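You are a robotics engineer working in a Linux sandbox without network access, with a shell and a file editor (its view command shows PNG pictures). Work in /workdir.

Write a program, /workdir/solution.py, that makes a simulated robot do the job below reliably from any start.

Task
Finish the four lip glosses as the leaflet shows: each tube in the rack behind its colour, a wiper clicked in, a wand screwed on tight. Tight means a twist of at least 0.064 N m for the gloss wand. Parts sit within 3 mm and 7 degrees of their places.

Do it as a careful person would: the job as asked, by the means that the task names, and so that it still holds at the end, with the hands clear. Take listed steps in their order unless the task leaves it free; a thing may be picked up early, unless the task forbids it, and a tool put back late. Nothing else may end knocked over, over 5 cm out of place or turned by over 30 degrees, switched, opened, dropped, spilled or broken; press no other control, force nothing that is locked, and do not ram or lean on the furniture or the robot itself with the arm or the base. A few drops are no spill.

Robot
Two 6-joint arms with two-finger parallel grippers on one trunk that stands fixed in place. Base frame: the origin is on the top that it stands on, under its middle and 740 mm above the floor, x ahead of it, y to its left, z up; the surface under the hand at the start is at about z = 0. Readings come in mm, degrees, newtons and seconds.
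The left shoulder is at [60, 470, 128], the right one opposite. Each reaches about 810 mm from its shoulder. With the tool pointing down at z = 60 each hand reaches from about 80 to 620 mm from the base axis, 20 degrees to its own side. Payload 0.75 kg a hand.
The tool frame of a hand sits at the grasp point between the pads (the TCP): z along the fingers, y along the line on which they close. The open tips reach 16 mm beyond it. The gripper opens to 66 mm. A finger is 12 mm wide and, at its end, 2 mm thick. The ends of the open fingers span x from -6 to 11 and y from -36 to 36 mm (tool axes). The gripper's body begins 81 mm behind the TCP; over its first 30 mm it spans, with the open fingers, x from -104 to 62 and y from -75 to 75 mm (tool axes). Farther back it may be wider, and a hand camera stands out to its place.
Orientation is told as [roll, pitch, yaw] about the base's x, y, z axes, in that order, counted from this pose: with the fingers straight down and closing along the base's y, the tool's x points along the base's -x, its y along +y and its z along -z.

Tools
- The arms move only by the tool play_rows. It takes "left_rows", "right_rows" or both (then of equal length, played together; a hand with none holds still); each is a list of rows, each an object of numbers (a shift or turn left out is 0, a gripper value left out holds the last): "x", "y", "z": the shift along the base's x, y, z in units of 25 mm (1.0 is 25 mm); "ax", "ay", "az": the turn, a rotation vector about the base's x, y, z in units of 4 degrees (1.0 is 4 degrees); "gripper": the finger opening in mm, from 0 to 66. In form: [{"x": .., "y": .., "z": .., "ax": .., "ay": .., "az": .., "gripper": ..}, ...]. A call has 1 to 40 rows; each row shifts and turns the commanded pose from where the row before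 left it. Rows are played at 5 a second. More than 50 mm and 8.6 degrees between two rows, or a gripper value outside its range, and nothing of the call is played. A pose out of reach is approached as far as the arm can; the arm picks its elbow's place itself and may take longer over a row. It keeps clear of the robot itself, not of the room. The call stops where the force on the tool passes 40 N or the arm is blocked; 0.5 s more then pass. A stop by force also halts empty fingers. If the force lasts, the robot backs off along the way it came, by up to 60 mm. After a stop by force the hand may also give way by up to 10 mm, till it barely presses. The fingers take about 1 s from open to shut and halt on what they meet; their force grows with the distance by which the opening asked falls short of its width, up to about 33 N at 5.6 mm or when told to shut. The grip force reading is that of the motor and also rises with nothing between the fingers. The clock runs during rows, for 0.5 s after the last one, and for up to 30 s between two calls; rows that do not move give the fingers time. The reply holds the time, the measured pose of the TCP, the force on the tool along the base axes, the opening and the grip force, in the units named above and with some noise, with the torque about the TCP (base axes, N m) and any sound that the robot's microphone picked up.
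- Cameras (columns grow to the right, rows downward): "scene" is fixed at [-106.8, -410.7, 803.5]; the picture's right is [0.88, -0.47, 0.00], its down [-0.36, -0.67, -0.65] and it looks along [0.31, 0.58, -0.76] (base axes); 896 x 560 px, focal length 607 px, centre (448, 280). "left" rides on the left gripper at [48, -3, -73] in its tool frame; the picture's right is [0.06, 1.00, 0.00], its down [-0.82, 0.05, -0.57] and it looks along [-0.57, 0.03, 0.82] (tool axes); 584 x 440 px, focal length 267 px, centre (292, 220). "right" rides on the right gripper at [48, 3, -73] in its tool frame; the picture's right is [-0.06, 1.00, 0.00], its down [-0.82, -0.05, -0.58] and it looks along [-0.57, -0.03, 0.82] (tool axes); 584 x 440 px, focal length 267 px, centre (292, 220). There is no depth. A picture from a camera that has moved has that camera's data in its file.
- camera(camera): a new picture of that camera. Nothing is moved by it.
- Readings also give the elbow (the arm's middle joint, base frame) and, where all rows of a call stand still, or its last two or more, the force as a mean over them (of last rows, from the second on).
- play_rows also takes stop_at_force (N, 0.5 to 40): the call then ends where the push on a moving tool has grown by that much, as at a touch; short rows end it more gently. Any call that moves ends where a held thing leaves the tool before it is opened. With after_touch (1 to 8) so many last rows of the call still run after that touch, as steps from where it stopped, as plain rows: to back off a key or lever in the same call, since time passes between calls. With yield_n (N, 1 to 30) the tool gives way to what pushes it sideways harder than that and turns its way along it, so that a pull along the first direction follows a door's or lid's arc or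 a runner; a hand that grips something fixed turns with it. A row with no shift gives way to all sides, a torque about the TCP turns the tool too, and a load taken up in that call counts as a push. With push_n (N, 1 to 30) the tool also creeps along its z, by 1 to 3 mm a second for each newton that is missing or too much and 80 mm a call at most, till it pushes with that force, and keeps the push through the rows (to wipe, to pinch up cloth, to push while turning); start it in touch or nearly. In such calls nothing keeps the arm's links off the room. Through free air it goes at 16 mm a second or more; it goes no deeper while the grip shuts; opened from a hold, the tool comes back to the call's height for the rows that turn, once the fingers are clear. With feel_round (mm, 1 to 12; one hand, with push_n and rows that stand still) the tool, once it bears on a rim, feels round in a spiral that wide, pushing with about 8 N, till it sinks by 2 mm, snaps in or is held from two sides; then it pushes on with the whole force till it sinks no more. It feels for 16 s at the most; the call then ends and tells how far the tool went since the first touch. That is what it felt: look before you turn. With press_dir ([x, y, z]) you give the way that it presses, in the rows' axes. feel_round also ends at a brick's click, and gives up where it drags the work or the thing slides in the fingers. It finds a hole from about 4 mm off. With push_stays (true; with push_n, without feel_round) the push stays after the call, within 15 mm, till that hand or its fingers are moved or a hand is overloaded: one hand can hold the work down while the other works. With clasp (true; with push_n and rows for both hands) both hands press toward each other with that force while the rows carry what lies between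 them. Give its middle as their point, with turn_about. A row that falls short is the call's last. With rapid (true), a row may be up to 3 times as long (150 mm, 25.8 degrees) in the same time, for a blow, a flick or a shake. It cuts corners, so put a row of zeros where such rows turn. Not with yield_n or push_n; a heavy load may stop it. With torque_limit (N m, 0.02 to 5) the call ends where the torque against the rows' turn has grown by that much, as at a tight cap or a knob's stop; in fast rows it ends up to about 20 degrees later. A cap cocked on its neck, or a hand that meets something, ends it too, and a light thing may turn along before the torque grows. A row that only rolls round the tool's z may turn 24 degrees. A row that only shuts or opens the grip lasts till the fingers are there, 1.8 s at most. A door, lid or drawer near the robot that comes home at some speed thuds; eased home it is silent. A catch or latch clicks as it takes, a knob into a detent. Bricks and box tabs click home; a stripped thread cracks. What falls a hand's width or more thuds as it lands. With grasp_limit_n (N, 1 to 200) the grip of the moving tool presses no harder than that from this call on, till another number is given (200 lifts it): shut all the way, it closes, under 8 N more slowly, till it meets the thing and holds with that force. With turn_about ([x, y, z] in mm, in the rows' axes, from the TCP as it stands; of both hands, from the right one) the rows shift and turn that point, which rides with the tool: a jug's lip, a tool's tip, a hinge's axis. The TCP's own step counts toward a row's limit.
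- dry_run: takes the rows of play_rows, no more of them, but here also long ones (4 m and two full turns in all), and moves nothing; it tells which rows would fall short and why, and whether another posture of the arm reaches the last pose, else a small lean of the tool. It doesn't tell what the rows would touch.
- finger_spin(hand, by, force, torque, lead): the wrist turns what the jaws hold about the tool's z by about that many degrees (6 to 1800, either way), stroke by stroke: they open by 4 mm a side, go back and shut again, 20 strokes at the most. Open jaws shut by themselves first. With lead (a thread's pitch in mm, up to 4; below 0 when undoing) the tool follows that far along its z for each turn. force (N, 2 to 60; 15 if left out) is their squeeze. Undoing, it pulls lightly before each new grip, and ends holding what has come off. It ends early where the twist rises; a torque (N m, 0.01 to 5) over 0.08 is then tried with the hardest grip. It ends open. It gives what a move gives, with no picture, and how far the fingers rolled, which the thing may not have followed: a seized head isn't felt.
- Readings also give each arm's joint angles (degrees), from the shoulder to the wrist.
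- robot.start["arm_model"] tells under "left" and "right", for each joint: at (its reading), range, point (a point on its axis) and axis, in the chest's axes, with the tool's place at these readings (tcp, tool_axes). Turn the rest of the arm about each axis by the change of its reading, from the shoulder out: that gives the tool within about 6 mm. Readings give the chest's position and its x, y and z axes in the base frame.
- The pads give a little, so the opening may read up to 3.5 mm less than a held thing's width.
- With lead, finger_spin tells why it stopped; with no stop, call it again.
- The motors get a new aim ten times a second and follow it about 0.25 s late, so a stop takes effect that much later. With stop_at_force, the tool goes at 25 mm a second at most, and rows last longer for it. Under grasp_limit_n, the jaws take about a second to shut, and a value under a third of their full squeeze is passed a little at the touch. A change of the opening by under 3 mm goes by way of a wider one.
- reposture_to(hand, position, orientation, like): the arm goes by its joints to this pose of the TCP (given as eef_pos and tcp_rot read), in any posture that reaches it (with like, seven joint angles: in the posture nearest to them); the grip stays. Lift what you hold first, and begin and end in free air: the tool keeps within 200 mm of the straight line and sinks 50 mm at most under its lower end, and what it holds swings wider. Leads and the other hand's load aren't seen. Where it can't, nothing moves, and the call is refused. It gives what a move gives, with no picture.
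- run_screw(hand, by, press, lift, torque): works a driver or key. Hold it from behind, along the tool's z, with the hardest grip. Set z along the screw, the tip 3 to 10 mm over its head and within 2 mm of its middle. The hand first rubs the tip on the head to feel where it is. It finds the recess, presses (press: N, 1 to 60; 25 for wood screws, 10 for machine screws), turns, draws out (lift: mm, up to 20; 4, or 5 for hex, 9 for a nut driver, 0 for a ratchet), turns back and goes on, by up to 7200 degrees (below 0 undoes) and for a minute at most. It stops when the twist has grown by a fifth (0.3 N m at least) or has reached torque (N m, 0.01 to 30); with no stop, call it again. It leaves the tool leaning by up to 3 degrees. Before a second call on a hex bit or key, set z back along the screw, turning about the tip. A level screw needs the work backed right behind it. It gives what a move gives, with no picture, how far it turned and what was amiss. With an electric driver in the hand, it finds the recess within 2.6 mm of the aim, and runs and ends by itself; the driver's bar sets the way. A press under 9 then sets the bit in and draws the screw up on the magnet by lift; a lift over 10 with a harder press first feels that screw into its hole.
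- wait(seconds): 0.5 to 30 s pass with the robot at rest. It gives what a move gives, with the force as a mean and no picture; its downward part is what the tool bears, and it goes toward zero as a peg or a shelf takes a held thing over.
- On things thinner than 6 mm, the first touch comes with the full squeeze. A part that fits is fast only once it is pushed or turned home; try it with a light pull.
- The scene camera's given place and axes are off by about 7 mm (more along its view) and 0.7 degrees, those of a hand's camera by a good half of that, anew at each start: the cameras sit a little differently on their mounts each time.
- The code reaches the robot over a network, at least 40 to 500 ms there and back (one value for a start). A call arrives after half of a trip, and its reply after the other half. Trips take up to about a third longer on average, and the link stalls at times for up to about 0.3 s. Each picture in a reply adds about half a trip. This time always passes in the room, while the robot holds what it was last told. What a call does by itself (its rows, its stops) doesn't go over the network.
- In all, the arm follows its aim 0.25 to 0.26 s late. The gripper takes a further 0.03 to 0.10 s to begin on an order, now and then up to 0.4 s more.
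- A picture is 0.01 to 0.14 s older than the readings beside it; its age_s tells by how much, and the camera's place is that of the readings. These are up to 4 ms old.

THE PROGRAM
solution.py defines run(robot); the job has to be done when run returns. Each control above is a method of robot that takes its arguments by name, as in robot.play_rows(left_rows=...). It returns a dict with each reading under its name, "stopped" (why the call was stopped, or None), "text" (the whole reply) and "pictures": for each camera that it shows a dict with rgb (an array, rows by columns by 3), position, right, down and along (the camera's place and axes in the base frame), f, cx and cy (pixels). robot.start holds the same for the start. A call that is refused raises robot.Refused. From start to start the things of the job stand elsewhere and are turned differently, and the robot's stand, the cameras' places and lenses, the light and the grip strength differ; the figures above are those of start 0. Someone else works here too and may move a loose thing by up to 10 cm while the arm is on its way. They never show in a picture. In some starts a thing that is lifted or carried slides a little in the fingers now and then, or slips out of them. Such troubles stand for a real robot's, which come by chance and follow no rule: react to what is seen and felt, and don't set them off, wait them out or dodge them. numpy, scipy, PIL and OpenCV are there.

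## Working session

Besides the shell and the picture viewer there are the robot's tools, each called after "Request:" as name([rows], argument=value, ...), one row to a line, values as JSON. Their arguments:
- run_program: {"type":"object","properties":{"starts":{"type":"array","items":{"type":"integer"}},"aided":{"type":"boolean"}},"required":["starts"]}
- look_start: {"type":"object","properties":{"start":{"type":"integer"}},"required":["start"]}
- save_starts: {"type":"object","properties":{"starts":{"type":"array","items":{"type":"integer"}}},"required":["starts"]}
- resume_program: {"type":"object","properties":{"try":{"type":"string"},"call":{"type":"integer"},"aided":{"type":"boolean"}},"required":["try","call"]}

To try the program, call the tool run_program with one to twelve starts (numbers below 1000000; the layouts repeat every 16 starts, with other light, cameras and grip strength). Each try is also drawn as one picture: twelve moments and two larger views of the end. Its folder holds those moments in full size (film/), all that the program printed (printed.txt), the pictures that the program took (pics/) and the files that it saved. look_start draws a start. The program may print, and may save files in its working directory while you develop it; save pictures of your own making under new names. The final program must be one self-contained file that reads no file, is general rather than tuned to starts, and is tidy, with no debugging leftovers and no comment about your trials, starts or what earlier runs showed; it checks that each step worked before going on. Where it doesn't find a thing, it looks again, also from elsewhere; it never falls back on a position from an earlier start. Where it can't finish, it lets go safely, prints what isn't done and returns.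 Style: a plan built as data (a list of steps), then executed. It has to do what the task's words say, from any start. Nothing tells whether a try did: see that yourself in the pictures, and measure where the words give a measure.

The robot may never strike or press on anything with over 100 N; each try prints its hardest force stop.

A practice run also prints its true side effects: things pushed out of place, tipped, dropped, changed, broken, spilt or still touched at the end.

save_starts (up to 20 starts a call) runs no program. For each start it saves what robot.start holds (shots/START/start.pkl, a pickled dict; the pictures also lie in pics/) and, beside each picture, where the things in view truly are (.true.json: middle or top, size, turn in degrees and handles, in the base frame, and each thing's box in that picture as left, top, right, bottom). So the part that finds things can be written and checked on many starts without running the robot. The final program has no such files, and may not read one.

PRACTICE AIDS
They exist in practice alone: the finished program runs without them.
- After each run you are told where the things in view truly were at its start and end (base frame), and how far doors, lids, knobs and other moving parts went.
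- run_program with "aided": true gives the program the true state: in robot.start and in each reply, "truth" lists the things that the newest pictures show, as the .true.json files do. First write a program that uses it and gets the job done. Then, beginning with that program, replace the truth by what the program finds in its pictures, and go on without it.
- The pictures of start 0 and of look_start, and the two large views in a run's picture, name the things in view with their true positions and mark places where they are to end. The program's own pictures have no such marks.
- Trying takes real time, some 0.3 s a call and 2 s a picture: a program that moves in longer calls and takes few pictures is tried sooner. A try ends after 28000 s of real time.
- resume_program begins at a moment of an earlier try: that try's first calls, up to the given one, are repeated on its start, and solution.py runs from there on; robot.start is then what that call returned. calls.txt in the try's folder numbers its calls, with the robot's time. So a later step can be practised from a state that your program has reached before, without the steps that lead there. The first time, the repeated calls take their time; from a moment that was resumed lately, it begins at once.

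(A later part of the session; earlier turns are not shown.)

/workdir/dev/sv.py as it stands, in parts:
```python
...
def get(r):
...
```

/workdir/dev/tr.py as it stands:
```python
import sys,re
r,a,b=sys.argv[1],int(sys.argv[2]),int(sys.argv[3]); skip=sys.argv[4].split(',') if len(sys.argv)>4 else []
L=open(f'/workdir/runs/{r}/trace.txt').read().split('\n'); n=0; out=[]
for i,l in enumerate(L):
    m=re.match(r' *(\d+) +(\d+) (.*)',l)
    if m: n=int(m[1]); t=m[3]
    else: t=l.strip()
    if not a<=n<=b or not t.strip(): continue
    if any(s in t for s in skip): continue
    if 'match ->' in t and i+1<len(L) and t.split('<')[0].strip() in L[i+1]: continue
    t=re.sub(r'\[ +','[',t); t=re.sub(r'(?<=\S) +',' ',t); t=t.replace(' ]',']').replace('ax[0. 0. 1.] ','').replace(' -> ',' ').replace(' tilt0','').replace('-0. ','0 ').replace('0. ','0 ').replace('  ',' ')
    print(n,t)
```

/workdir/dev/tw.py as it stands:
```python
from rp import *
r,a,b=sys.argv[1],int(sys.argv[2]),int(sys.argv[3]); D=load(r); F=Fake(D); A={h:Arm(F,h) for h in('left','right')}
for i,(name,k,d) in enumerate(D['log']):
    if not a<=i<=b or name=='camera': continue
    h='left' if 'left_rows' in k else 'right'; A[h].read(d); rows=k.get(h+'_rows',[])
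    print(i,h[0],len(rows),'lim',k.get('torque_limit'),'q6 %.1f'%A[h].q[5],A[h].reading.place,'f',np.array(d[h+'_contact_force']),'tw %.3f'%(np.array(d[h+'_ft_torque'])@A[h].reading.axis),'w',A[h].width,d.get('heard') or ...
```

View /tmp/s.png

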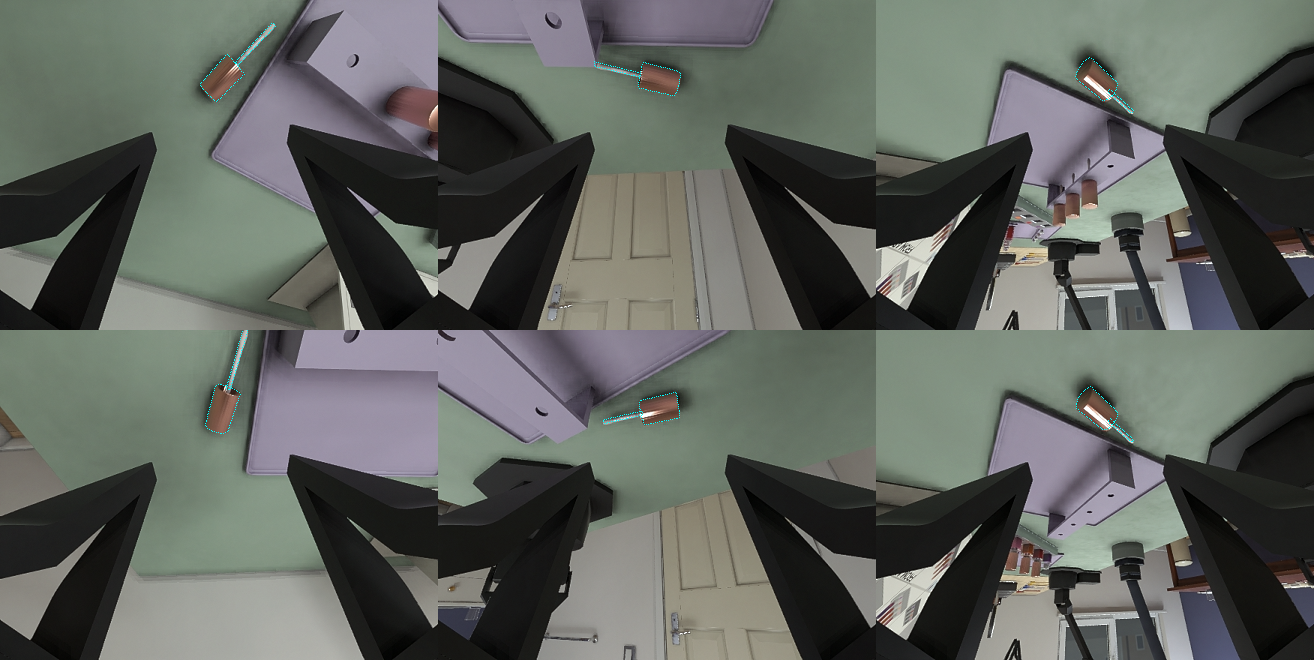

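```bash
cd /workdir/dev; grep -E "examine|RAISED|choose_grasp.*wand|STOP.*stopped in|set_down|let_go|release.*wand|survey  " ../runs/019_start49/trace.txt | grep -v "twist\|torque" | sed -e 's/  */ /g' | cut -c1-170 | head -90
```

```text
 0 0 survey 0
 53 131 examine wand [139.2 -29.9 10.5]
 61 175 examine -> 3 views, last loose <wand [121.3 -31. 11.3] ax[-1. -0.05 -0.04] err[1.3 0.1 0.8] tilt90>
 61 175 examine wiper [179.3 252.2 14.6]
 69 213 examine -> 3 views, last loose <wiper [178.5 252.6 17.1] ax[-0.03 0.02 1. ] err[ 3.6 -0.5 0.1] tilt0>
 69 213 examine wiper [195.1 414.9 9.8]
 75 230 examine -> 3 views, last loose <wiper [192.9 413.9 14. ] ax[-0.95 0.11 0.31] err[ 5.6 -0.8 1.2] tilt72>
 452 817 let_go left
 453 818 set_down left
 465 874 examine wiper [ 20.7 237.4 6.3]
 471 888 examine -> 3 views, last loose <wiper [ 20.2 237.8 9.1] ax[ 0.5 -0.76 0.41] err[3.2 1.4 0.6] tilt68>
 511 952 choose_grasp -> cost 2.8 right <wand [ 225.5 -222.4 91. ] ax[0. 0. 1.] err[ 0.5 -0.4 0. ] tilt0> lean -0 spin 150 n1 open 34
 527 982 see_seat RAISED Trouble('the right hand has no free way to [128. 30. 183.]')
 527 982 let_go right
 528 984 set_down right
 543 1007 release -> <wand [ 225.7 -220.7 92.7] ax[-0.01 -0.01 1. ] err[ 0. -0.3 1.7] tilt0>
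 543 1007 mount RAISED Trouble('the right hand has no free way to [128. 30. 183.]')
 543 1007 survey 0
 577 1080 examine wand [139.3 -30. 12. ]
 584 1105 examine -> 3 views, last loose <wand [121.4 -30.9 11.2] ax[-1. -0.03 -0.02] err[ 1.4 -1.9 -0.1] tilt90>
 584 1105 examine wand [ 225.9 -220.5 74.7]
 590 1120 examine -> 3 views, last loose <wand [ 226.3 -220.1 92.6] ax[0. 0. 1.] err[ 0.3 -0.1 1.6] tilt0>
 590 1120 choose_grasp -> cost 2.7 right <wand [ 226.3 -220.1 92.6] ax[0. 0. 1.] err[ 0.3 -0.1 1.6] tilt0> lean -0 spin 150 n1 open 34
 611 1158 see_seat RAISED Trouble('the right hand has no free way to [135. 7. 182.]')
 611 1158 let_go right
 612 1159 set_down right
 629 1185 release -> <wand [ 226.5 -222.3 92.8] ax[ 0. -0.01 1. ] err[ 0.4 -0.1 1.8] tilt0>
 629 1185 mount RAISED Trouble('the right hand has no free way to [135. 7. 182.]')
 629 1185 survey 20
 663 1259 examine wand [139.4 -30.4 11.6]
 670 1284 examine -> 3 views, last loose <wand [121.6 -30.9 11.3] ax[-1. -0.03 -0.01] err[ 1.5 -1.9 -0.2] tilt90>
 670 1284 examine wand [ 226.4 -222.2 74.8]
 676 1299 examine -> 3 views, last loose <wand [ 226.7 -221.9 92.3] ax[0. 0. 1.] err[0.7 0.1 1.3] tilt0>
 676 1299 choose_grasp -> cost 2.7 right <wand [ 226.7 -221.9 92.3] ax[0. 0. 1.] err[0.7 0.1 1.3] tilt0> lean -0 spin 150 n1 open 34
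 688 1326 see_seat RAISED Trouble('the right hand has no free way to [134. 7. 181.]')
 688 1326 let_go right
 689 1328 set_down right
 705 1352 release -> <wand [ 225.2 -221.9 92.8] ax[-0. -0. 1.] err[ 0.2 -0.8 1.8] tilt0>
 705 1352 mount RAISED Trouble('the right hand has no free way to [134. 7. 181.]')
 705 1352 survey -20
 739 1423 examine wand [139.5 -30.4 11.5]
 746 1448 examine -> 3 views, last loose <wand [121.4 -30.9 11.2] ax[-1. -0.02 -0.03] err[ 1.4 -2. 0.2] tilt90>
 746 1448 examine wand [ 225.2 -221.9 74.8]
 752 1462 examine -> 3 views, last loose <wand [ 225.5 -221.6 92.3] ax[0. 0. 1.] err[ 0.5 -0.6 1.3] tilt0>
 752 1462 choose_grasp -> cost 2.7 right <wand [ 225.5 -221.6 92.3] ax[0. 0. 1.] err[ 0.5 -0.6 1.3] tilt0> lean -0 spin 150 n1 open 34
 784 1514 release -> <wand [125.3 27.2 95.1] ax[-0. -0.01 1. ] err[ 1.3 0.4 -0.9] tilt0>
 786 1515 choose_grasp -> cost 4.1 right <wand [ 225.7 -275.9 90.8] ax[0. 0. 1.] err[-0.3 -0.9 -0.2] tilt0> lean 10 spin 150 n1 open 34
 819 1567 release -> <wand [172.8 50.5 96.8] ax[-0. -0.01 1. ] err[ 2.9 -0.2 0.8] tilt0>
 821 1568 choose_grasp -> cost 5.6 right <wand [ 226.3 -168. 90.6] ax[0. 0. 1.] err[ 1.3 -0. -0.4] tilt0> lean 20 spin 150 n1 open 34
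 850 1614 release -> <wand [219.3 75.6 96.4] ax[-0. -0. 1.] err[3.4 0.7 0.4] tilt0>
 859 1637 call -> right STOP stopped in row 5 (right hand): the force on the tool passed its limit f[0.6, -2.6, 1.5] heard None
 859 1637 take RAISED Trouble('the right arm was stopped: stopped in row 5 (right hand): the force on the tool passed its limit at 47 N (the readings are from after the s
 859 1637 choose_grasp RAISED Trouble('the right arm was stopped: stopped in row 5 (right hand): the force on the tool passed its limit at 47 N (the readings are from aft
 859 1637 mount RAISED Trouble('the right arm was stopped: stopped in row 5 (right hand): the force on the tool passed its limit at 47 N (the readings are from after the 
 859 1637 survey 0
 894 1716 examine wand [138.9 -30.5 10.8]
 901 1741 examine -> 3 views, last loose <wand [121.6 -31. 11.3] ax[-1. -0.07 -0.02] err[ 2.5 -2.1 -0. ] tilt90>
 909 1768 call -> right STOP stopped in row 5 (right hand): the force on the tool passed its limit f[0.7, -5.3, 1.9] heard None
 909 1768 take RAISED Trouble('the right arm was stopped: stopped in row 5 (right hand): the force on the tool passed its limit at 56 N (the readings are from after the s
 909 1768 choose_grasp RAISED Trouble('the right arm was stopped: stopped in row 5 (right hand): the force on the tool passed its limit at 56 N (the readings are from aft
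 909 1768 mount RAISED Trouble('the right arm was stopped: stopped in row 5 (right hand): the force on the tool passed its limit at 56 N (the readings are from after the 
 909 1768 survey 20
 944 1847 examine wand [139.2 -29.2 10.2]
 951 1873 examine -> 3 views, last loose 
 951 1873 examine wand [140.2 -28.1 8.7]
 957 1895 examine -> 3 views, last loose 
 957 1895 examine wand [153.2 -15.8 25.3]
 963 1910 examine -> 3 views, last loose 
 963 1910 examine wand [ 134. -560.4 38.5]
 970 1935 examine -> 3 views, last loose 
 970 1935 choose_grasp RAISED Trouble('no wand for the purple gloss is in the pictures')
 970 1935 mount RAISED Trouble('no wand for the purple gloss is in the pictures')
 970 1935 survey -20
1004 2022 examine wand [139.6 -27.8 8.6]
1011 2053 examine -> 3 views, last loose 
1011 2053 examine wand [ 127.9 -562.6 32.9]
1018 2078 examine -> 3 views, last loose 
1018 2078 examine wand [ 142.6 -526.7 71.9]
1024 2094 examine -> 3 views, last loose 
1024 2094 examine wand [ 139.6 -544.3 52.9]
1030 2110 examine -> 3 views, last loose 
1030 2110 examine wand [147.3 2.3 47.7]
1037 2139 examine -> 3 views, last loose 
1037 2139 examine wand [143.1 -18.3 31. ]
1045 2167 examine -> 3 views, last loose 
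1045 2167 choose_grasp RAISED Trouble('no wand for the purple gloss is in the pictures')
1045 2167 mount RAISED Trouble('no wand for the purple gloss is in the pictures')
1045 2167 survey 10
1079 2261 examine wand [140. -27.7 9.7]
1086 2298 examine -> 3 views, last loose 
```

```bash
cd /workdir/dev; export OMP_NUM_THREADS=1; python tr.py 019_start49 851 859 ; python tr.py 019_start49 901 909; python tw.py 019_start49 851 861;  python tw.py 019_start49 905 910; python sv.py 3 0.75 019_start49:853,855,903,905,524,526 2>&1 | tail -1; python -c "
from sv import *
V,D=get('019_start49'); print([i for i in V if 515<i<530 or 850<i<860 or 900<i<910])"
```

```text
852  match view851 <wand [219. 75. 96.5] err[3. 0 0.5]> 0.77
852 mount wand purple
852   take cost 31.6 right <wand [121.4 -30.9 11.2] ax[-1. -0.02 -0.03] err[1.4 -2. 1.2] tilt90> lean 90 spin 330 n1 open 29
854    match view853 <wand [121. -32.1 10.9] ax[-1. -0.09 -0.03] err[0.8 -0.5 0.9] tilt90> 0.67
856    match view855 <wand [121. -32.3 10.3] ax[-1. -0.1 -0.03] err[0.8 -0.5 0.3] tilt90> 0.58
856    settle [-1.3 0.8 -0.9 -0.5 0.2 0.6]
859    call right STOP stopped in row 5 (right hand): the force on the tool passed its limit f[0.6, -2.6, 1.5] heard None
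859   take RAISED Trouble('the right arm was stopped: stopped in row 5 (right hand): the force on the tool passed its limit at 47 N (the readings are from after the stop); the commanded pose is now the measured one')
859  choose_grasp RAISED Trouble('the right arm was stopped: stopped in row 5 (right hand): the force on the tool passed its limit at 47 N (the readings are from after the stop); the commanded pose is now the measured one')
859 mount RAISED Trouble('the right arm was stopped: stopped in row 5 (right hand): the force on the tool passed its limit at 47 N (the readings are from after the stop); the commanded pose is now the measured one')
859 survey 0
901   match_stray [<wand [121.6 -31. 11.3] ax[-1. -0.07 -0.02] err[2.5 -2.1 -0.] tilt90> 0.57]
901  examine 3 views, last loose <wand [121.6 -31. 11.3] ax[-1. -0.07 -0.02] err[2.5 -2.1 -0.] tilt90>
901 survey 
901 <rack [200.3 54.6 0.] err[3.3 -0.4 -0.5]>
901 <tube tray [260.5 345.3 0.] ax[0 0 1.] err[4.5 -0.7 2.5]>
901 <wand tray [246.6 -195.2 0.] ax[0 0 1.] err[1.6 -0.2 -14.5]>
901 <leaflet [428. 64. 0.] err[-94. -3. -119.5]>
901 <wand [121.6 -31. 11.3] ax[-1. -0.07 -0.02] err[2.5 -2.1 -0.] tilt90> stray
901 [0.4 0.08 -0.27 -0.18 -0.96 0.46 0.02 -0.04 0 0.3 -0.97 3.43 -1.28 -0.42 0.21 -0.2]
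901 [-0.81 0 -0.61 1.16 1.25 -3.74 0.07 0.16 0 -0.3 -2.81 0.82 1.48 -0.56 -0.21 -0.06]
901 mount wand purple
901   take cost 31.9 right <wand [121.6 -31. 11.3] ax[-1. -0.07 -0.02] err[2.5 -2.1 -0.] tilt90> lean 90 spin 330 n1 open 29
904    match view903 <wand [121.3 -31.8 11.] ax[-0.99 -0.14 -0.02] err[1.9 -0.4 -0.2] tilt90> 0.69
906    match view905 <wand [121.4 -32. 9.9] ax[-0.99 -0.16 -0.02] err[2. 0 -1.4] tilt90> 0.54
906    settle [-0.5 1. 0.1 0.3 0 1.1]
909    call right STOP stopped in row 5 (right hand): the force on the tool passed its limit f[0.7, -5.3, 1.9] heard None
909   take RAISED Trouble('the right arm was stopped: stopped in row 5 (right hand): the force on the tool passed its limit at 56 N (the readings are from after the stop); the commanded pose is now the measured one')
909  choose_grasp RAISED Trouble('the right arm was stopped: stopped in row 5 (right hand): the force on the tool passed its limit at 56 N (the readings are from after the stop); the commanded pose is now the measured one')
909 mount RAISED Trouble('the right arm was stopped: stopped in row 5 (right hand): the force on the tool passed its limit at 56 N (the readings are from after the stop); the commanded pose is now the measured one')
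909 survey 20
852 r 29 lim None q6 -108.1 [134.3 -49.5 145.6] f [0.8 8.7 0.2] tw 0.060 w 66.0  
854 r 12 lim None q6 -122.2 [135.1 -36.   55.2] f [0.  1.  3.7] tw 0.059 w 28.7  
856 r 4 lim None q6 -124.3 [134.7 -35.5  43. ] f [ 1.  -2.3  2.5] tw -0.041 w 28.7  
857 r 4 lim None q6 -126.6 [135.2 -34.9  35.5] f [ 0.3 -2.3 10.7] tw 0.024 w 29.0  
858 r 5 lim None q6 -129.7 [135.7 -35.1  33.8] f [ 0.6 -2.6  1.5] tw -0.046 w 28.9  stopped in row 5 (right hand): the force on the tool passed its limit at 47 N (the reading
859 r 7 lim None q6 -115.6 [135.7 -34.4 130.7] f [ 0.5 -1.1 -4.6] tw -0.067 w 29.0  
860 r 37 lim None q6 13.6 [ 243.8 -440.5  279.7] f [-0.2  0.1 -3. ] tw -0.117 w 65.9  
861 l 17 lim None q6 -51.7 [257.6 374.3 267. ] f [-2.9  5.  -4.8] tw -0.114 w 65.7  
906 r 4 lim None q6 -133.9 [133.9 -34.3  42.7] f [-0.3  1.1  3.7] tw 0.067 w 29.0  
907 r 4 lim None q6 -136.2 [135.2 -32.7  37.7] f [-1.4 -7.5 18.4] tw 0.084 w 29.1  
908 r 6 lim None q6 -138.2 [135.5 -32.5  37.5] f [ 0.7 -5.3  1.9] tw -0.047 w 28.7  stopped in row 5 (right hand): the force on the tool passed its limit at 56 N (the reading
909 r 7 lim None q6 -122.6 [136.3 -29.1 129.8] f [ 0.5  0.7 -4.9] tw -0.065 w 28.8  
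910 r 36 lim None q6 13.1 [ 241.6 -442.3  279.6] f [-0.3  1.3 -3.7] tw -0.130 w 65.9  
KeyError: 524
[526, 529, 851, 853, 855, 903, 905]
```

```bash
cd /workdir/dev; export OMP_NUM_THREADS=1; python sv.py 3 0.75 019_start49:853,855,905,526,529,851
```

```text
(no output)
```

View /tmp/s.png

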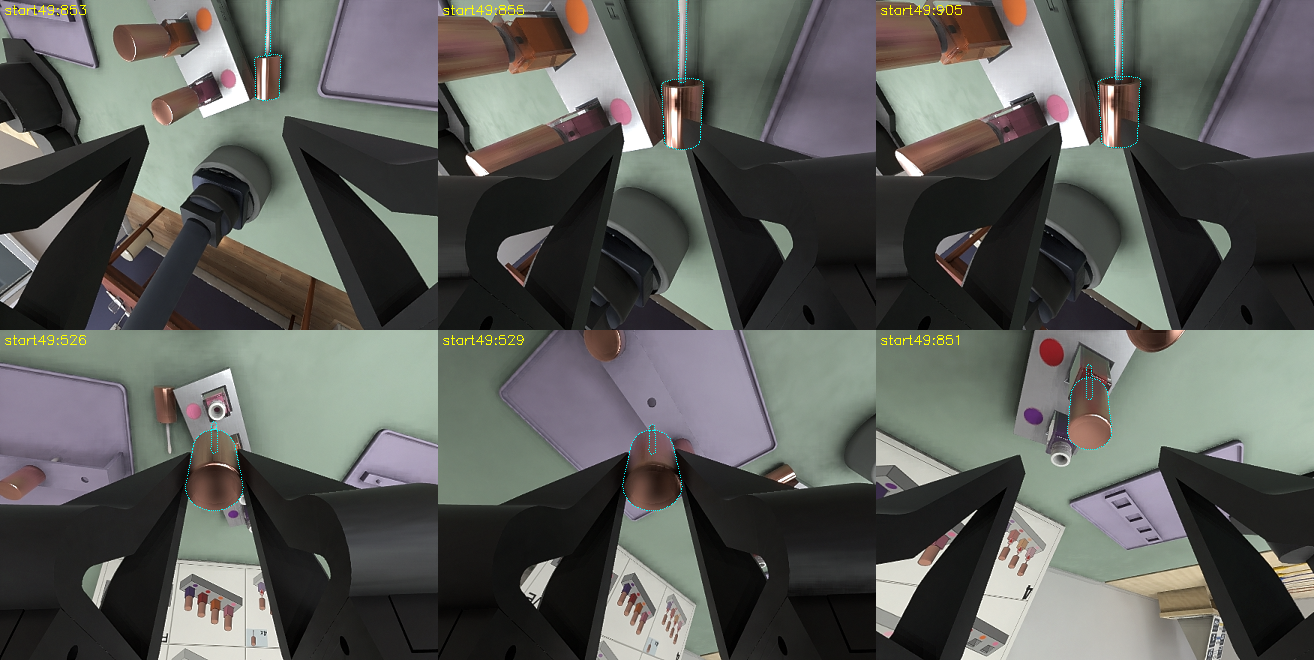

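View /workdir/runs/019_start49/film.png

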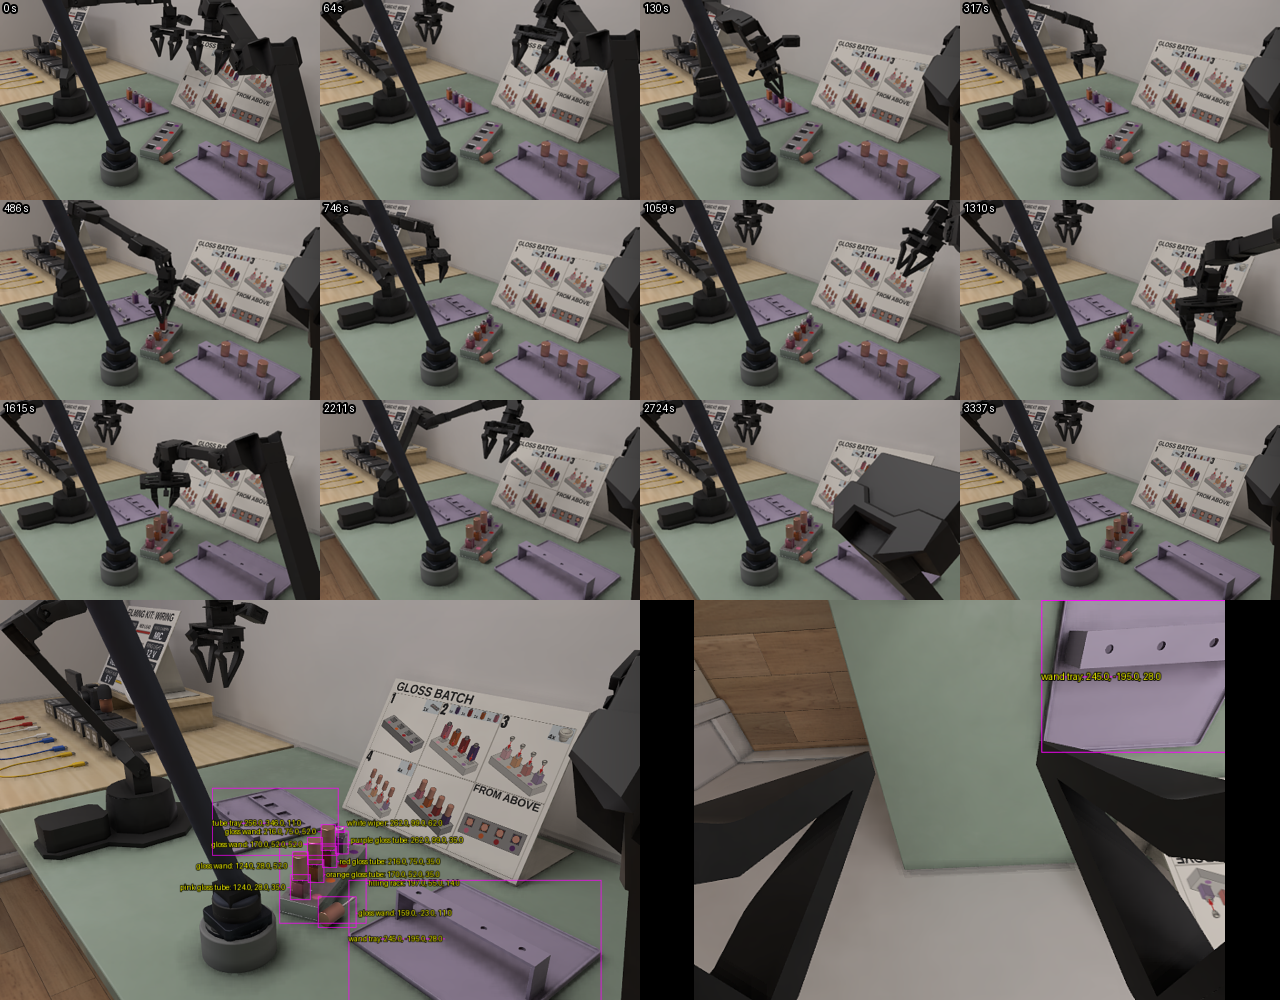

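```bash
cd /workdir/dev; for k in 58 59 52 53 51; do echo == $k; grep -E "examine|RAISED|choose_grasp.*wand|take .*lean -?(8|9|10)|STOP.*stopped in|set_down|let_go|release.*wand|survey  " ../runs/019_start$k/trace.txt | grep -v "twist\|torque\|mount RAISED" | sed -e 's/  */ /g' | cut -c1-150 | awk '$1>380' | tail -n +7 | head -24; done
```

```text
== 58
 460 952 release -> <wand [258.3 -80.4 10.6] ax[ 1. -0. -0.] err[ 6.3 11.6 -1.3] tilt91>
 460 952 examine wand [240.3 -80.4 10.7]
 466 965 examine -> 3 views, last loose 
 466 965 choose_grasp RAISED Trouble('no hand can bring a wand to the purple pocket')
 466 965 survey 0
 500 1049 examine wand [244.5 -97.6 15.2]
 507 1080 examine -> 3 views, last loose 
 507 1080 choose_grasp RAISED Trouble('no wand for the purple gloss is in the pictures')
 507 1080 survey 20
 541 1172 examine wand [ 135. -552.9 94.7]
 547 1203 examine -> 3 views, last loose 
 547 1203 examine wand [ 112.2 -565.4 81.3]
 554 1228 examine -> 3 views, last loose 
 554 1228 examine wand [238.6 -99. 15.6]
 560 1248 examine -> 3 views, last loose 
 560 1248 choose_grasp RAISED Trouble('no wand for the purple gloss is in the pictures')
 560 1248 survey -20
 594 1342 examine wand [239.2 -89.9 10.8]
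 601 1375 examine -> 3 views, last loose <wand [257.2 -90.4 11. ] ax[ 1. -0.01 -0.01] err[ 5.2 1.9 -0.5] tilt91>
 601 1375 take cost 2.4 right <wand [257.2 -90.4 11. ] ax[ 1. -0.01 -0.01] err[ 5.2 1.9 -0.5] tilt91> lean 90 spin 0 n1 open 34
 617 1410 let_go right
 618 1412 set_down right
 631 1470 release -> <wand [ 60.9 -160. 10.6] ax[-1. 0. -0.] err[ 3.9 -1.1 -1.4] tilt91>
 631 1470 examine wand [ 78.9 -160.1 10.6]
== 59
 470 900 take cost 4.5 right <wand [ 222.5 -376.5 12.1] ax[ 0.98 0.2 -0. ] err[-38.7 -8.2 0.2] tilt91> lean 90 spin 15 n1 open 34
 479 926 let_go right
 480 927 set_down right
 495 984 release -> <wand [ 60.6 -239.5 12.3] ax[0.01 1. 0. ] err[ 0.3 -41.5 0.2] tilt91>
 495 984 examine wand [ 60.5 -257.5 12.3]
 502 1006 examine -> 3 views, last loose <wand [ 61.3 -277.1 11.9] ax[-0. -1. -0.02] err[ 1.3 -1.1 0.8] tilt91>
 502 1006 choose_grasp RAISED Trouble('no hand can bring a wand to the purple pocket')
 502 1006 survey 0
 536 1086 examine wand [ 61.3 -259.1 12.3]
 542 1102 examine -> 3 views, last loose <wand [ 61. -277. 12.1] ax[-0. -1. -0.02] err[ 1.1 -1. 0.8] tilt91>
 542 1102 take cost 1.9 right <wand [ 61. -277. 12.1] ax[-0. -1. -0.02] err[ 1.1 -1. 0.8] tilt91> lean -90 spin 180 n1 open 34
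 550 1125 let_go right
 551 1126 set_down right
 568 1187 release -> <wand [ 53.6 -141. 12.1] ax[ 0.86 0.5 -0. ] err[1.9 0.3 0.2] tilt91>
 568 1187 examine wand [ 38. -150.1 12.1]
 574 1201 examine -> 3 views, last loose <wand [ 52.9 -141.6 11.8] ax[ 0.86 0.51 -0.02] err[ 1.3 -0.3 0.5] tilt91>
 574 1201 choose_grasp -> cost 12.2 left <wand [ 52.9 -141.6 11.8] ax[ 0.86 0.51 -0.02] err[ 1.3 -0.3 0.5] tilt91> lean 50 spin 0 n1 open 34
 607 1270 release -> <wand [303.4 77.3 97.3] ax[0. 0. 1.] err[ 1.2 -0.9 1.3] tilt0>
== 52
 472 871 release -> <wand [220.4 40.6 12.6] ax[-1. -0. -0.] err[-1.6 3.7 0.6] tilt90>
 472 871 examine wand [238.4 40.7 12.6]
 480 899 examine -> 3 views, last loose <wand [220.1 39.4 11.1] ax[-1. 0. -0.02] err[-1.9 2.3 -0.3] tilt90>
 480 899 choose_grasp -> cost 10.6 left <wand [220.1 39.4 11.1] ax[-1. 0. -0.02] err[-1.9 2.3 -0.3] tilt90> lean 50 spin 0 n1 open 34
 484 912 take RAISED Trouble('the wand is not where it was seen')
 484 912 survey 0
 518 985 examine wand [238.6 38.5 11.6]
 526 1015 examine -> 3 views, last loose 
 526 1015 examine wand [143.5 67.4 9.1]
 532 1036 examine -> 3 views, last loose <wand [127.7 72.6 13.5] ax[-0.93 0.36 0.06] err[-3. -0.4 -0.9] tilt91>
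 532 1036 choose_grasp -> cost 17.6 left <wand [127.7 72.6 13.5] ax[-0.93 0.36 0.06] err[-3. -0.4 -0.9] tilt91> lean 55 spin 15 n1 open 34
 563 1094 release -> <wand [273.9 145. 96.7] ax[0. 0. 1.] err[-2.2 0.8 0.7] tilt0>
== 53
 571 1051 release -> <wand [239.8 -14.3 96.9] ax[ 0. -0. 1.] err[-2.2 -0.2 0.9] tilt0>
 573 1053 take cost 2.6 right <wand [ 337.7 -105.2 10.3] ax[ 0.14 0.99 -0.01] err[-3.9 0.2 -1.5] tilt90> lean 90 spin 0 n3 open 34
 595 1095 let_go right
 596 1096 set_down right
 611 1151 release -> <wand [ 145.9 -140.1 11.8] ax[-0.87 -0.5 -0.01] err[-3.4 0.5 0. ] tilt90>
 611 1151 examine wand [ 161.5 -131.1 11.9]
 617 1165 examine -> 3 views, last loose <wand [ 145.2 -140.5 11.6] ax[-0.86 -0.5 -0. ] err[-4.2 0.2 -0.3] tilt90>
 617 1165 choose_grasp -> cost 10.6 right <wand [ 145.2 -140.5 11.6] ax[-0.86 -0.5 -0. ] err[-4.2 0.2 -0.3] tilt90> lean 50 spin 0 n1 open 34
 647 1222 release -> <wand [288.8 -31.7 119.2] ax[-0. -0.01 1. ] err[-2.1 -0.1 23.2] tilt0>
== 51
 556 958 choose_grasp -> cost 8.0 right <wand [ 276.8 -271.8 90.5] ax[0. 0. 1.] err[ 1.8 0.2 -0.5] tilt0> lean 30 spin 135 n1 open 34
 589 1008 release -> <wand [338.4 79.5 96.1] ax[-0. 0. 1.] err[ 4.5 -0.5 0.1] tilt0>
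```

```bash
cd /workdir/dev; for k in 48 49 51 52 53 54 55 58 59 60 61 62; do echo -n "$k: "; grep -E " mount  |let_in" ../runs/019_start$k/trace.txt | python -c "
import sys,re
out=''
for l in sys.stdin:
    m=re.search(r'mount  (\w+)',l)
    if m: out+=' '+{'tube':'T','wiper':'w','wand':'W'}[m[1]]; continue
    m=re.search(r'let_in -> (\w+) off \[(.*)\]',l)
    if m:
        v=[float(x) for x in m[2].split()]; out+=('x' if m[1]=='False' else '%.0f'%v[2])
print(out)"; done; python tr.py 019_start54 395 445 'grip,settle' | cut -c1-170 | head -40
```

```text
48:  Txxxxxxx2 Txxxxxxx0 Tx-0 Txx-1 w-1 wx-1 w0 w-0 W2 W1 W0 W1
49:  Txx-2 Txxx2 Txxxxxxx0 T-0 w1 wx1 w1 w-11 W2 Wx2 W2 W0 Wx2 W1 W W W W W
51:  Txx0 Txx0 Tx1 T0 w3 w0 w0 wxxx2 W2 Wx10 Wxxx1 W0
52:  T-0 T-0 T0 T1 w-0 w-2 w-2 w2 W0 Wx3 W2 Wx1 W1
53:  Txxx1 T8 Txxxxxxx1 T1 wx-0 w0 w1 w2 Wxxx3 W2 W2 W024
54:  Tx1 T1 T0 T-0 w2 w-0 w-1 w1 W2 W2 W2 W11 Wx2
55:  T1 T0 T-1 T1 w0 wx-1 w-0 w w wx1 W-0 W1 W1 W3
58:  Tx0 T1 T0 Txxx-0 w-1 w2 w-2 w-2 W3 W2 W1 W-1 W W W-1-1
59:  Tx1 T1 T0 Tx1 w2 w1 w0 w0 W3 W3 W1 W1 W12
60:  Txxx0 Tx-1 Txxxx2 Txxx-1 wxx0 wxxxx-2 wxx-0 w-0 W2 W2 Wxx24 Wxx11
61:  Tx1 Tx0 T-0 T-0 w-0 w1 wxx0 w0 Wxx4 W4 W5 W W W W W W
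62:  Txxxxxxx1 T-1 Txxx0 Tx0 wx2 wxx2 wxxxxx3 w0 W4 W4 Wx1 W4
397  find_seat right pink
399    match view398 <wand [301.4 176.7 191.8] ax[-0.03 -0.05 1.] err[2.7 3.6 -1.2] tilt1> 0.67
399   check_load P[-11.7 0.1 -1.3][-0.75 0 -0.66]
399   see_rack None
401    match view400 <wand [302.8 177.7 219.1] ax[0.02 0.01 1.] err[2.2 3.3 -0.9] tilt2> 0.73
401   check_load P[-11.7 0 -1.2][-0.75 0 -0.66]
401   see_rack None
403    match view402 <wand [304.9 178.7 220.2] ax[0.01 0.01 1.] err[2.6 4.2 -1.8] tilt2> 0.68
403   check_load P[-11.8 0 -1.1][-0.75 0 -0.66]
403   see_rack None
405    match view404 <wand [233.8 59.5 210.] ax[-0.04 -0.04 1.] err[2.1 2.3 -0.9] tilt3> 0.56
405   check_load P[-11.7 0 -1.3][-0.75 0 -0.66]
405   see_rack P[293.5 98.9 -0.5][0 0 1.]
407    match view406 <wand [297.5 126.6 175.1] ax[-0.01 -0.01 1.] err[1.8 3. 0.1] tilt1> 0.71
407   check_load P[-11.7 0 -1.2][-0.75 0 -0.66]
407   see_rack None
407   match view406 <wiper [301.2 175.2 68.6] ax[0 0.01 1.] err[1.1 1.1 0.6]> 0.92
407  see_seat P[301.2 175.2 96.][0 0 1.]
417  let_in True off [-0.1 1.2 2.]
419  release <wand [301.1 176.4 98.] ax[0 0 1.] err[1.1 2.5 2.]>
421  match view420 <wand [301.4 175.9 96.4] err[1.4 1.9 0.4]> 0.85
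421 mount wand orange
421  choose_grasp cost 5.4 left <wand [270.6 -59.8 90.] err[3.6 2.2 -1.]> lean 20 spin 30 n1 open 34
421  take cost 5.4 left <wand [270.6 -59.8 90.] err[3.6 2.2 -1.]> lean 20 spin 30 n1 open 34
424   match view423 <wand [270.4 -58.9 91.] err[3.4 3.1 0.]> 0.83
426   match view425 <wand [270.2 -59.2 91.4] err[3.2 2.8 0.4]> 0.85
433  find_seat left orange
435    match view434 <wand [300.3 130.9 191.1] ax[-0.01 0.16 0.99] err[2.7 2.9 2.5]> 0.80
435   check_load P[-3.4 -0.1 -9.2][-0.32 0 -0.95]
435   see_rack P[293.9 98.8 -0.3][0 0 1.]
437    match view436 <wand [281.3 131.2 172.2] ax[-0.01 0.14 0.99] err[2.6 2.7 2.6] tilt1> 0.77
437   check_load P[-2.8 0 -9.6][-0.3 0 -0.95]
437   see_rack P[293.9 98.8 -0.4][0 0 1.]
437   match view436 <wiper [302.3 124.7 68.] ax[0 0 1.] err[2.3 2.7 0.]> 0.93
437  see_seat P[302.3 124.7 95.6][0 0 1.]
```

```bash
cd /workdir/dev; grep -n -E "take .*wiper|RAISED|examine|STOP stopped" ../runs/019_start55/trace.txt | grep -v "torque\|twist" | sed -e 's/  */ /g' | cut -c1-170 | head -40
```

```text
56: 53 146 examine wand [ 136.2 -549.8 93.2]
58: 61 193 examine -> 3 views, last loose <wand [ 261.6 -292. 90.5] ax[0. 0. 1.] err[-3.4 1. -0.5] tilt0>
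59: 61 193 examine wand [ 231.5 -239.4 16.1]
61: 68 216 examine -> 3 views, last loose <wand [ 213. -238.5 15.8] ax[-1. 0.06 -0. ] err[-3. 1.3 -1. ] tilt90>
68: 68 216 examine wiper [235.4 416.6 10.8]
70: 75 245 examine -> 3 views, last loose <wiper [236. 417.3 7.2] ax[-0.08 0.98 0.19] err[ 0.5 1.4 -5.9] tilt78>
184: 188 452 take cost 2.5 left <wiper [246.7 278.4 26.6] ax[0. 0. 1.] err[-0.3 1.4 -0.4] tilt0> lean -0 spin 0 n1 open 26
213: 228 523 take cost 2.7 left <wiper [253.2 224.7 26.5] ax[0. 0. 1.] err[ 0.2 1.7 -0.5] tilt0> lean -0 spin 0 n1 open 26
245: 263 583 take cost 3.7 left <wiper [240.3 332. 26.3] ax[0. 0. 1.] err[ 0.3 1. -0.7] tilt0> lean -0 spin 0 n1 open 26
271: 293 651 take cost 32.5 left <wiper [236. 417.3 7.2] ax[-0.08 0.98 0.19] err[ 1.5 1.4 -5.9] tilt77> lean -80 spin 180 n1 open 26
275: 308 683 call -> left STOP stopped in row 2 (left hand): the force on the tool passed its limit a f[-1.9, 1.2, 6.0] heard None
276: 308 683 settle RAISED Trouble('the left arm was stopped: stopped in row 2 (left hand): the force on the tool passed its limit at 40 N (the readings are from after th
277: 308 683 take RAISED Trouble('the left arm was stopped: stopped in row 2 (left hand): the force on the tool passed its limit at 40 N (the readings are from after the 
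278: 308 683 choose_grasp RAISED Trouble('the left arm was stopped: stopped in row 2 (left hand): the force on the tool passed its limit at 40 N (the readings are from af
279: 308 683 mount RAISED Trouble('the left arm was stopped: stopped in row 2 (left hand): the force on the tool passed its limit at 40 N (the readings are from after the
281: 342 764 examine wand [ 231. -239.5 15.9]
283: 348 787 examine -> 3 views, last loose <wand [ 212.4 -238.7 16.3] ax[-1. 0.05 0. ] err[-3.6 1.2 -0.9] tilt90>
284: 348 787 examine wiper [237.1 412.6 6.5]
286: 355 813 examine -> 3 views, last loose <wiper [236.5 416.9 12.1] ax[-0.04 0.98 0.2 ] err[ 0.8 1. -1.1] tilt77>
301: 355 813 take cost 12.6 left <wiper [236.5 416.9 12.1] ax[-0.04 0.98 0.2 ] err[ 0.8 1. -1.1] tilt77> lean 50 spin 0 n1 open 26
308: 371 847 take RAISED Trouble('the fingers shut to 4.6 mm, not on the wiper')
309: 371 847 mount RAISED Trouble('the fingers shut to 4.6 mm, not on the wiper')
311: 405 933 examine wand [ 230.4 -239.7 16.2]
313: 411 958 examine -> 3 views, last loose <wand [ 212.4 -238.6 16.3] ax[-1. 0.05 0.01] err[-3.6 1.3 -1. ] tilt90>
314: 411 958 examine wiper [237. 415.7 11.5]
316: 419 985 examine -> 3 views, last loose <wiper [240.1 417.2 13.4] ax[0.13 0.97 0.22] err[1.3 1.4 0.1] tilt74>
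331: 419 985 take cost 10.7 left <wiper [240.1 417.2 13.4] ax[0.13 0.97 0.22] err[1.3 1.4 0.1] tilt74> lean 40 spin 0 n1 open 26
```

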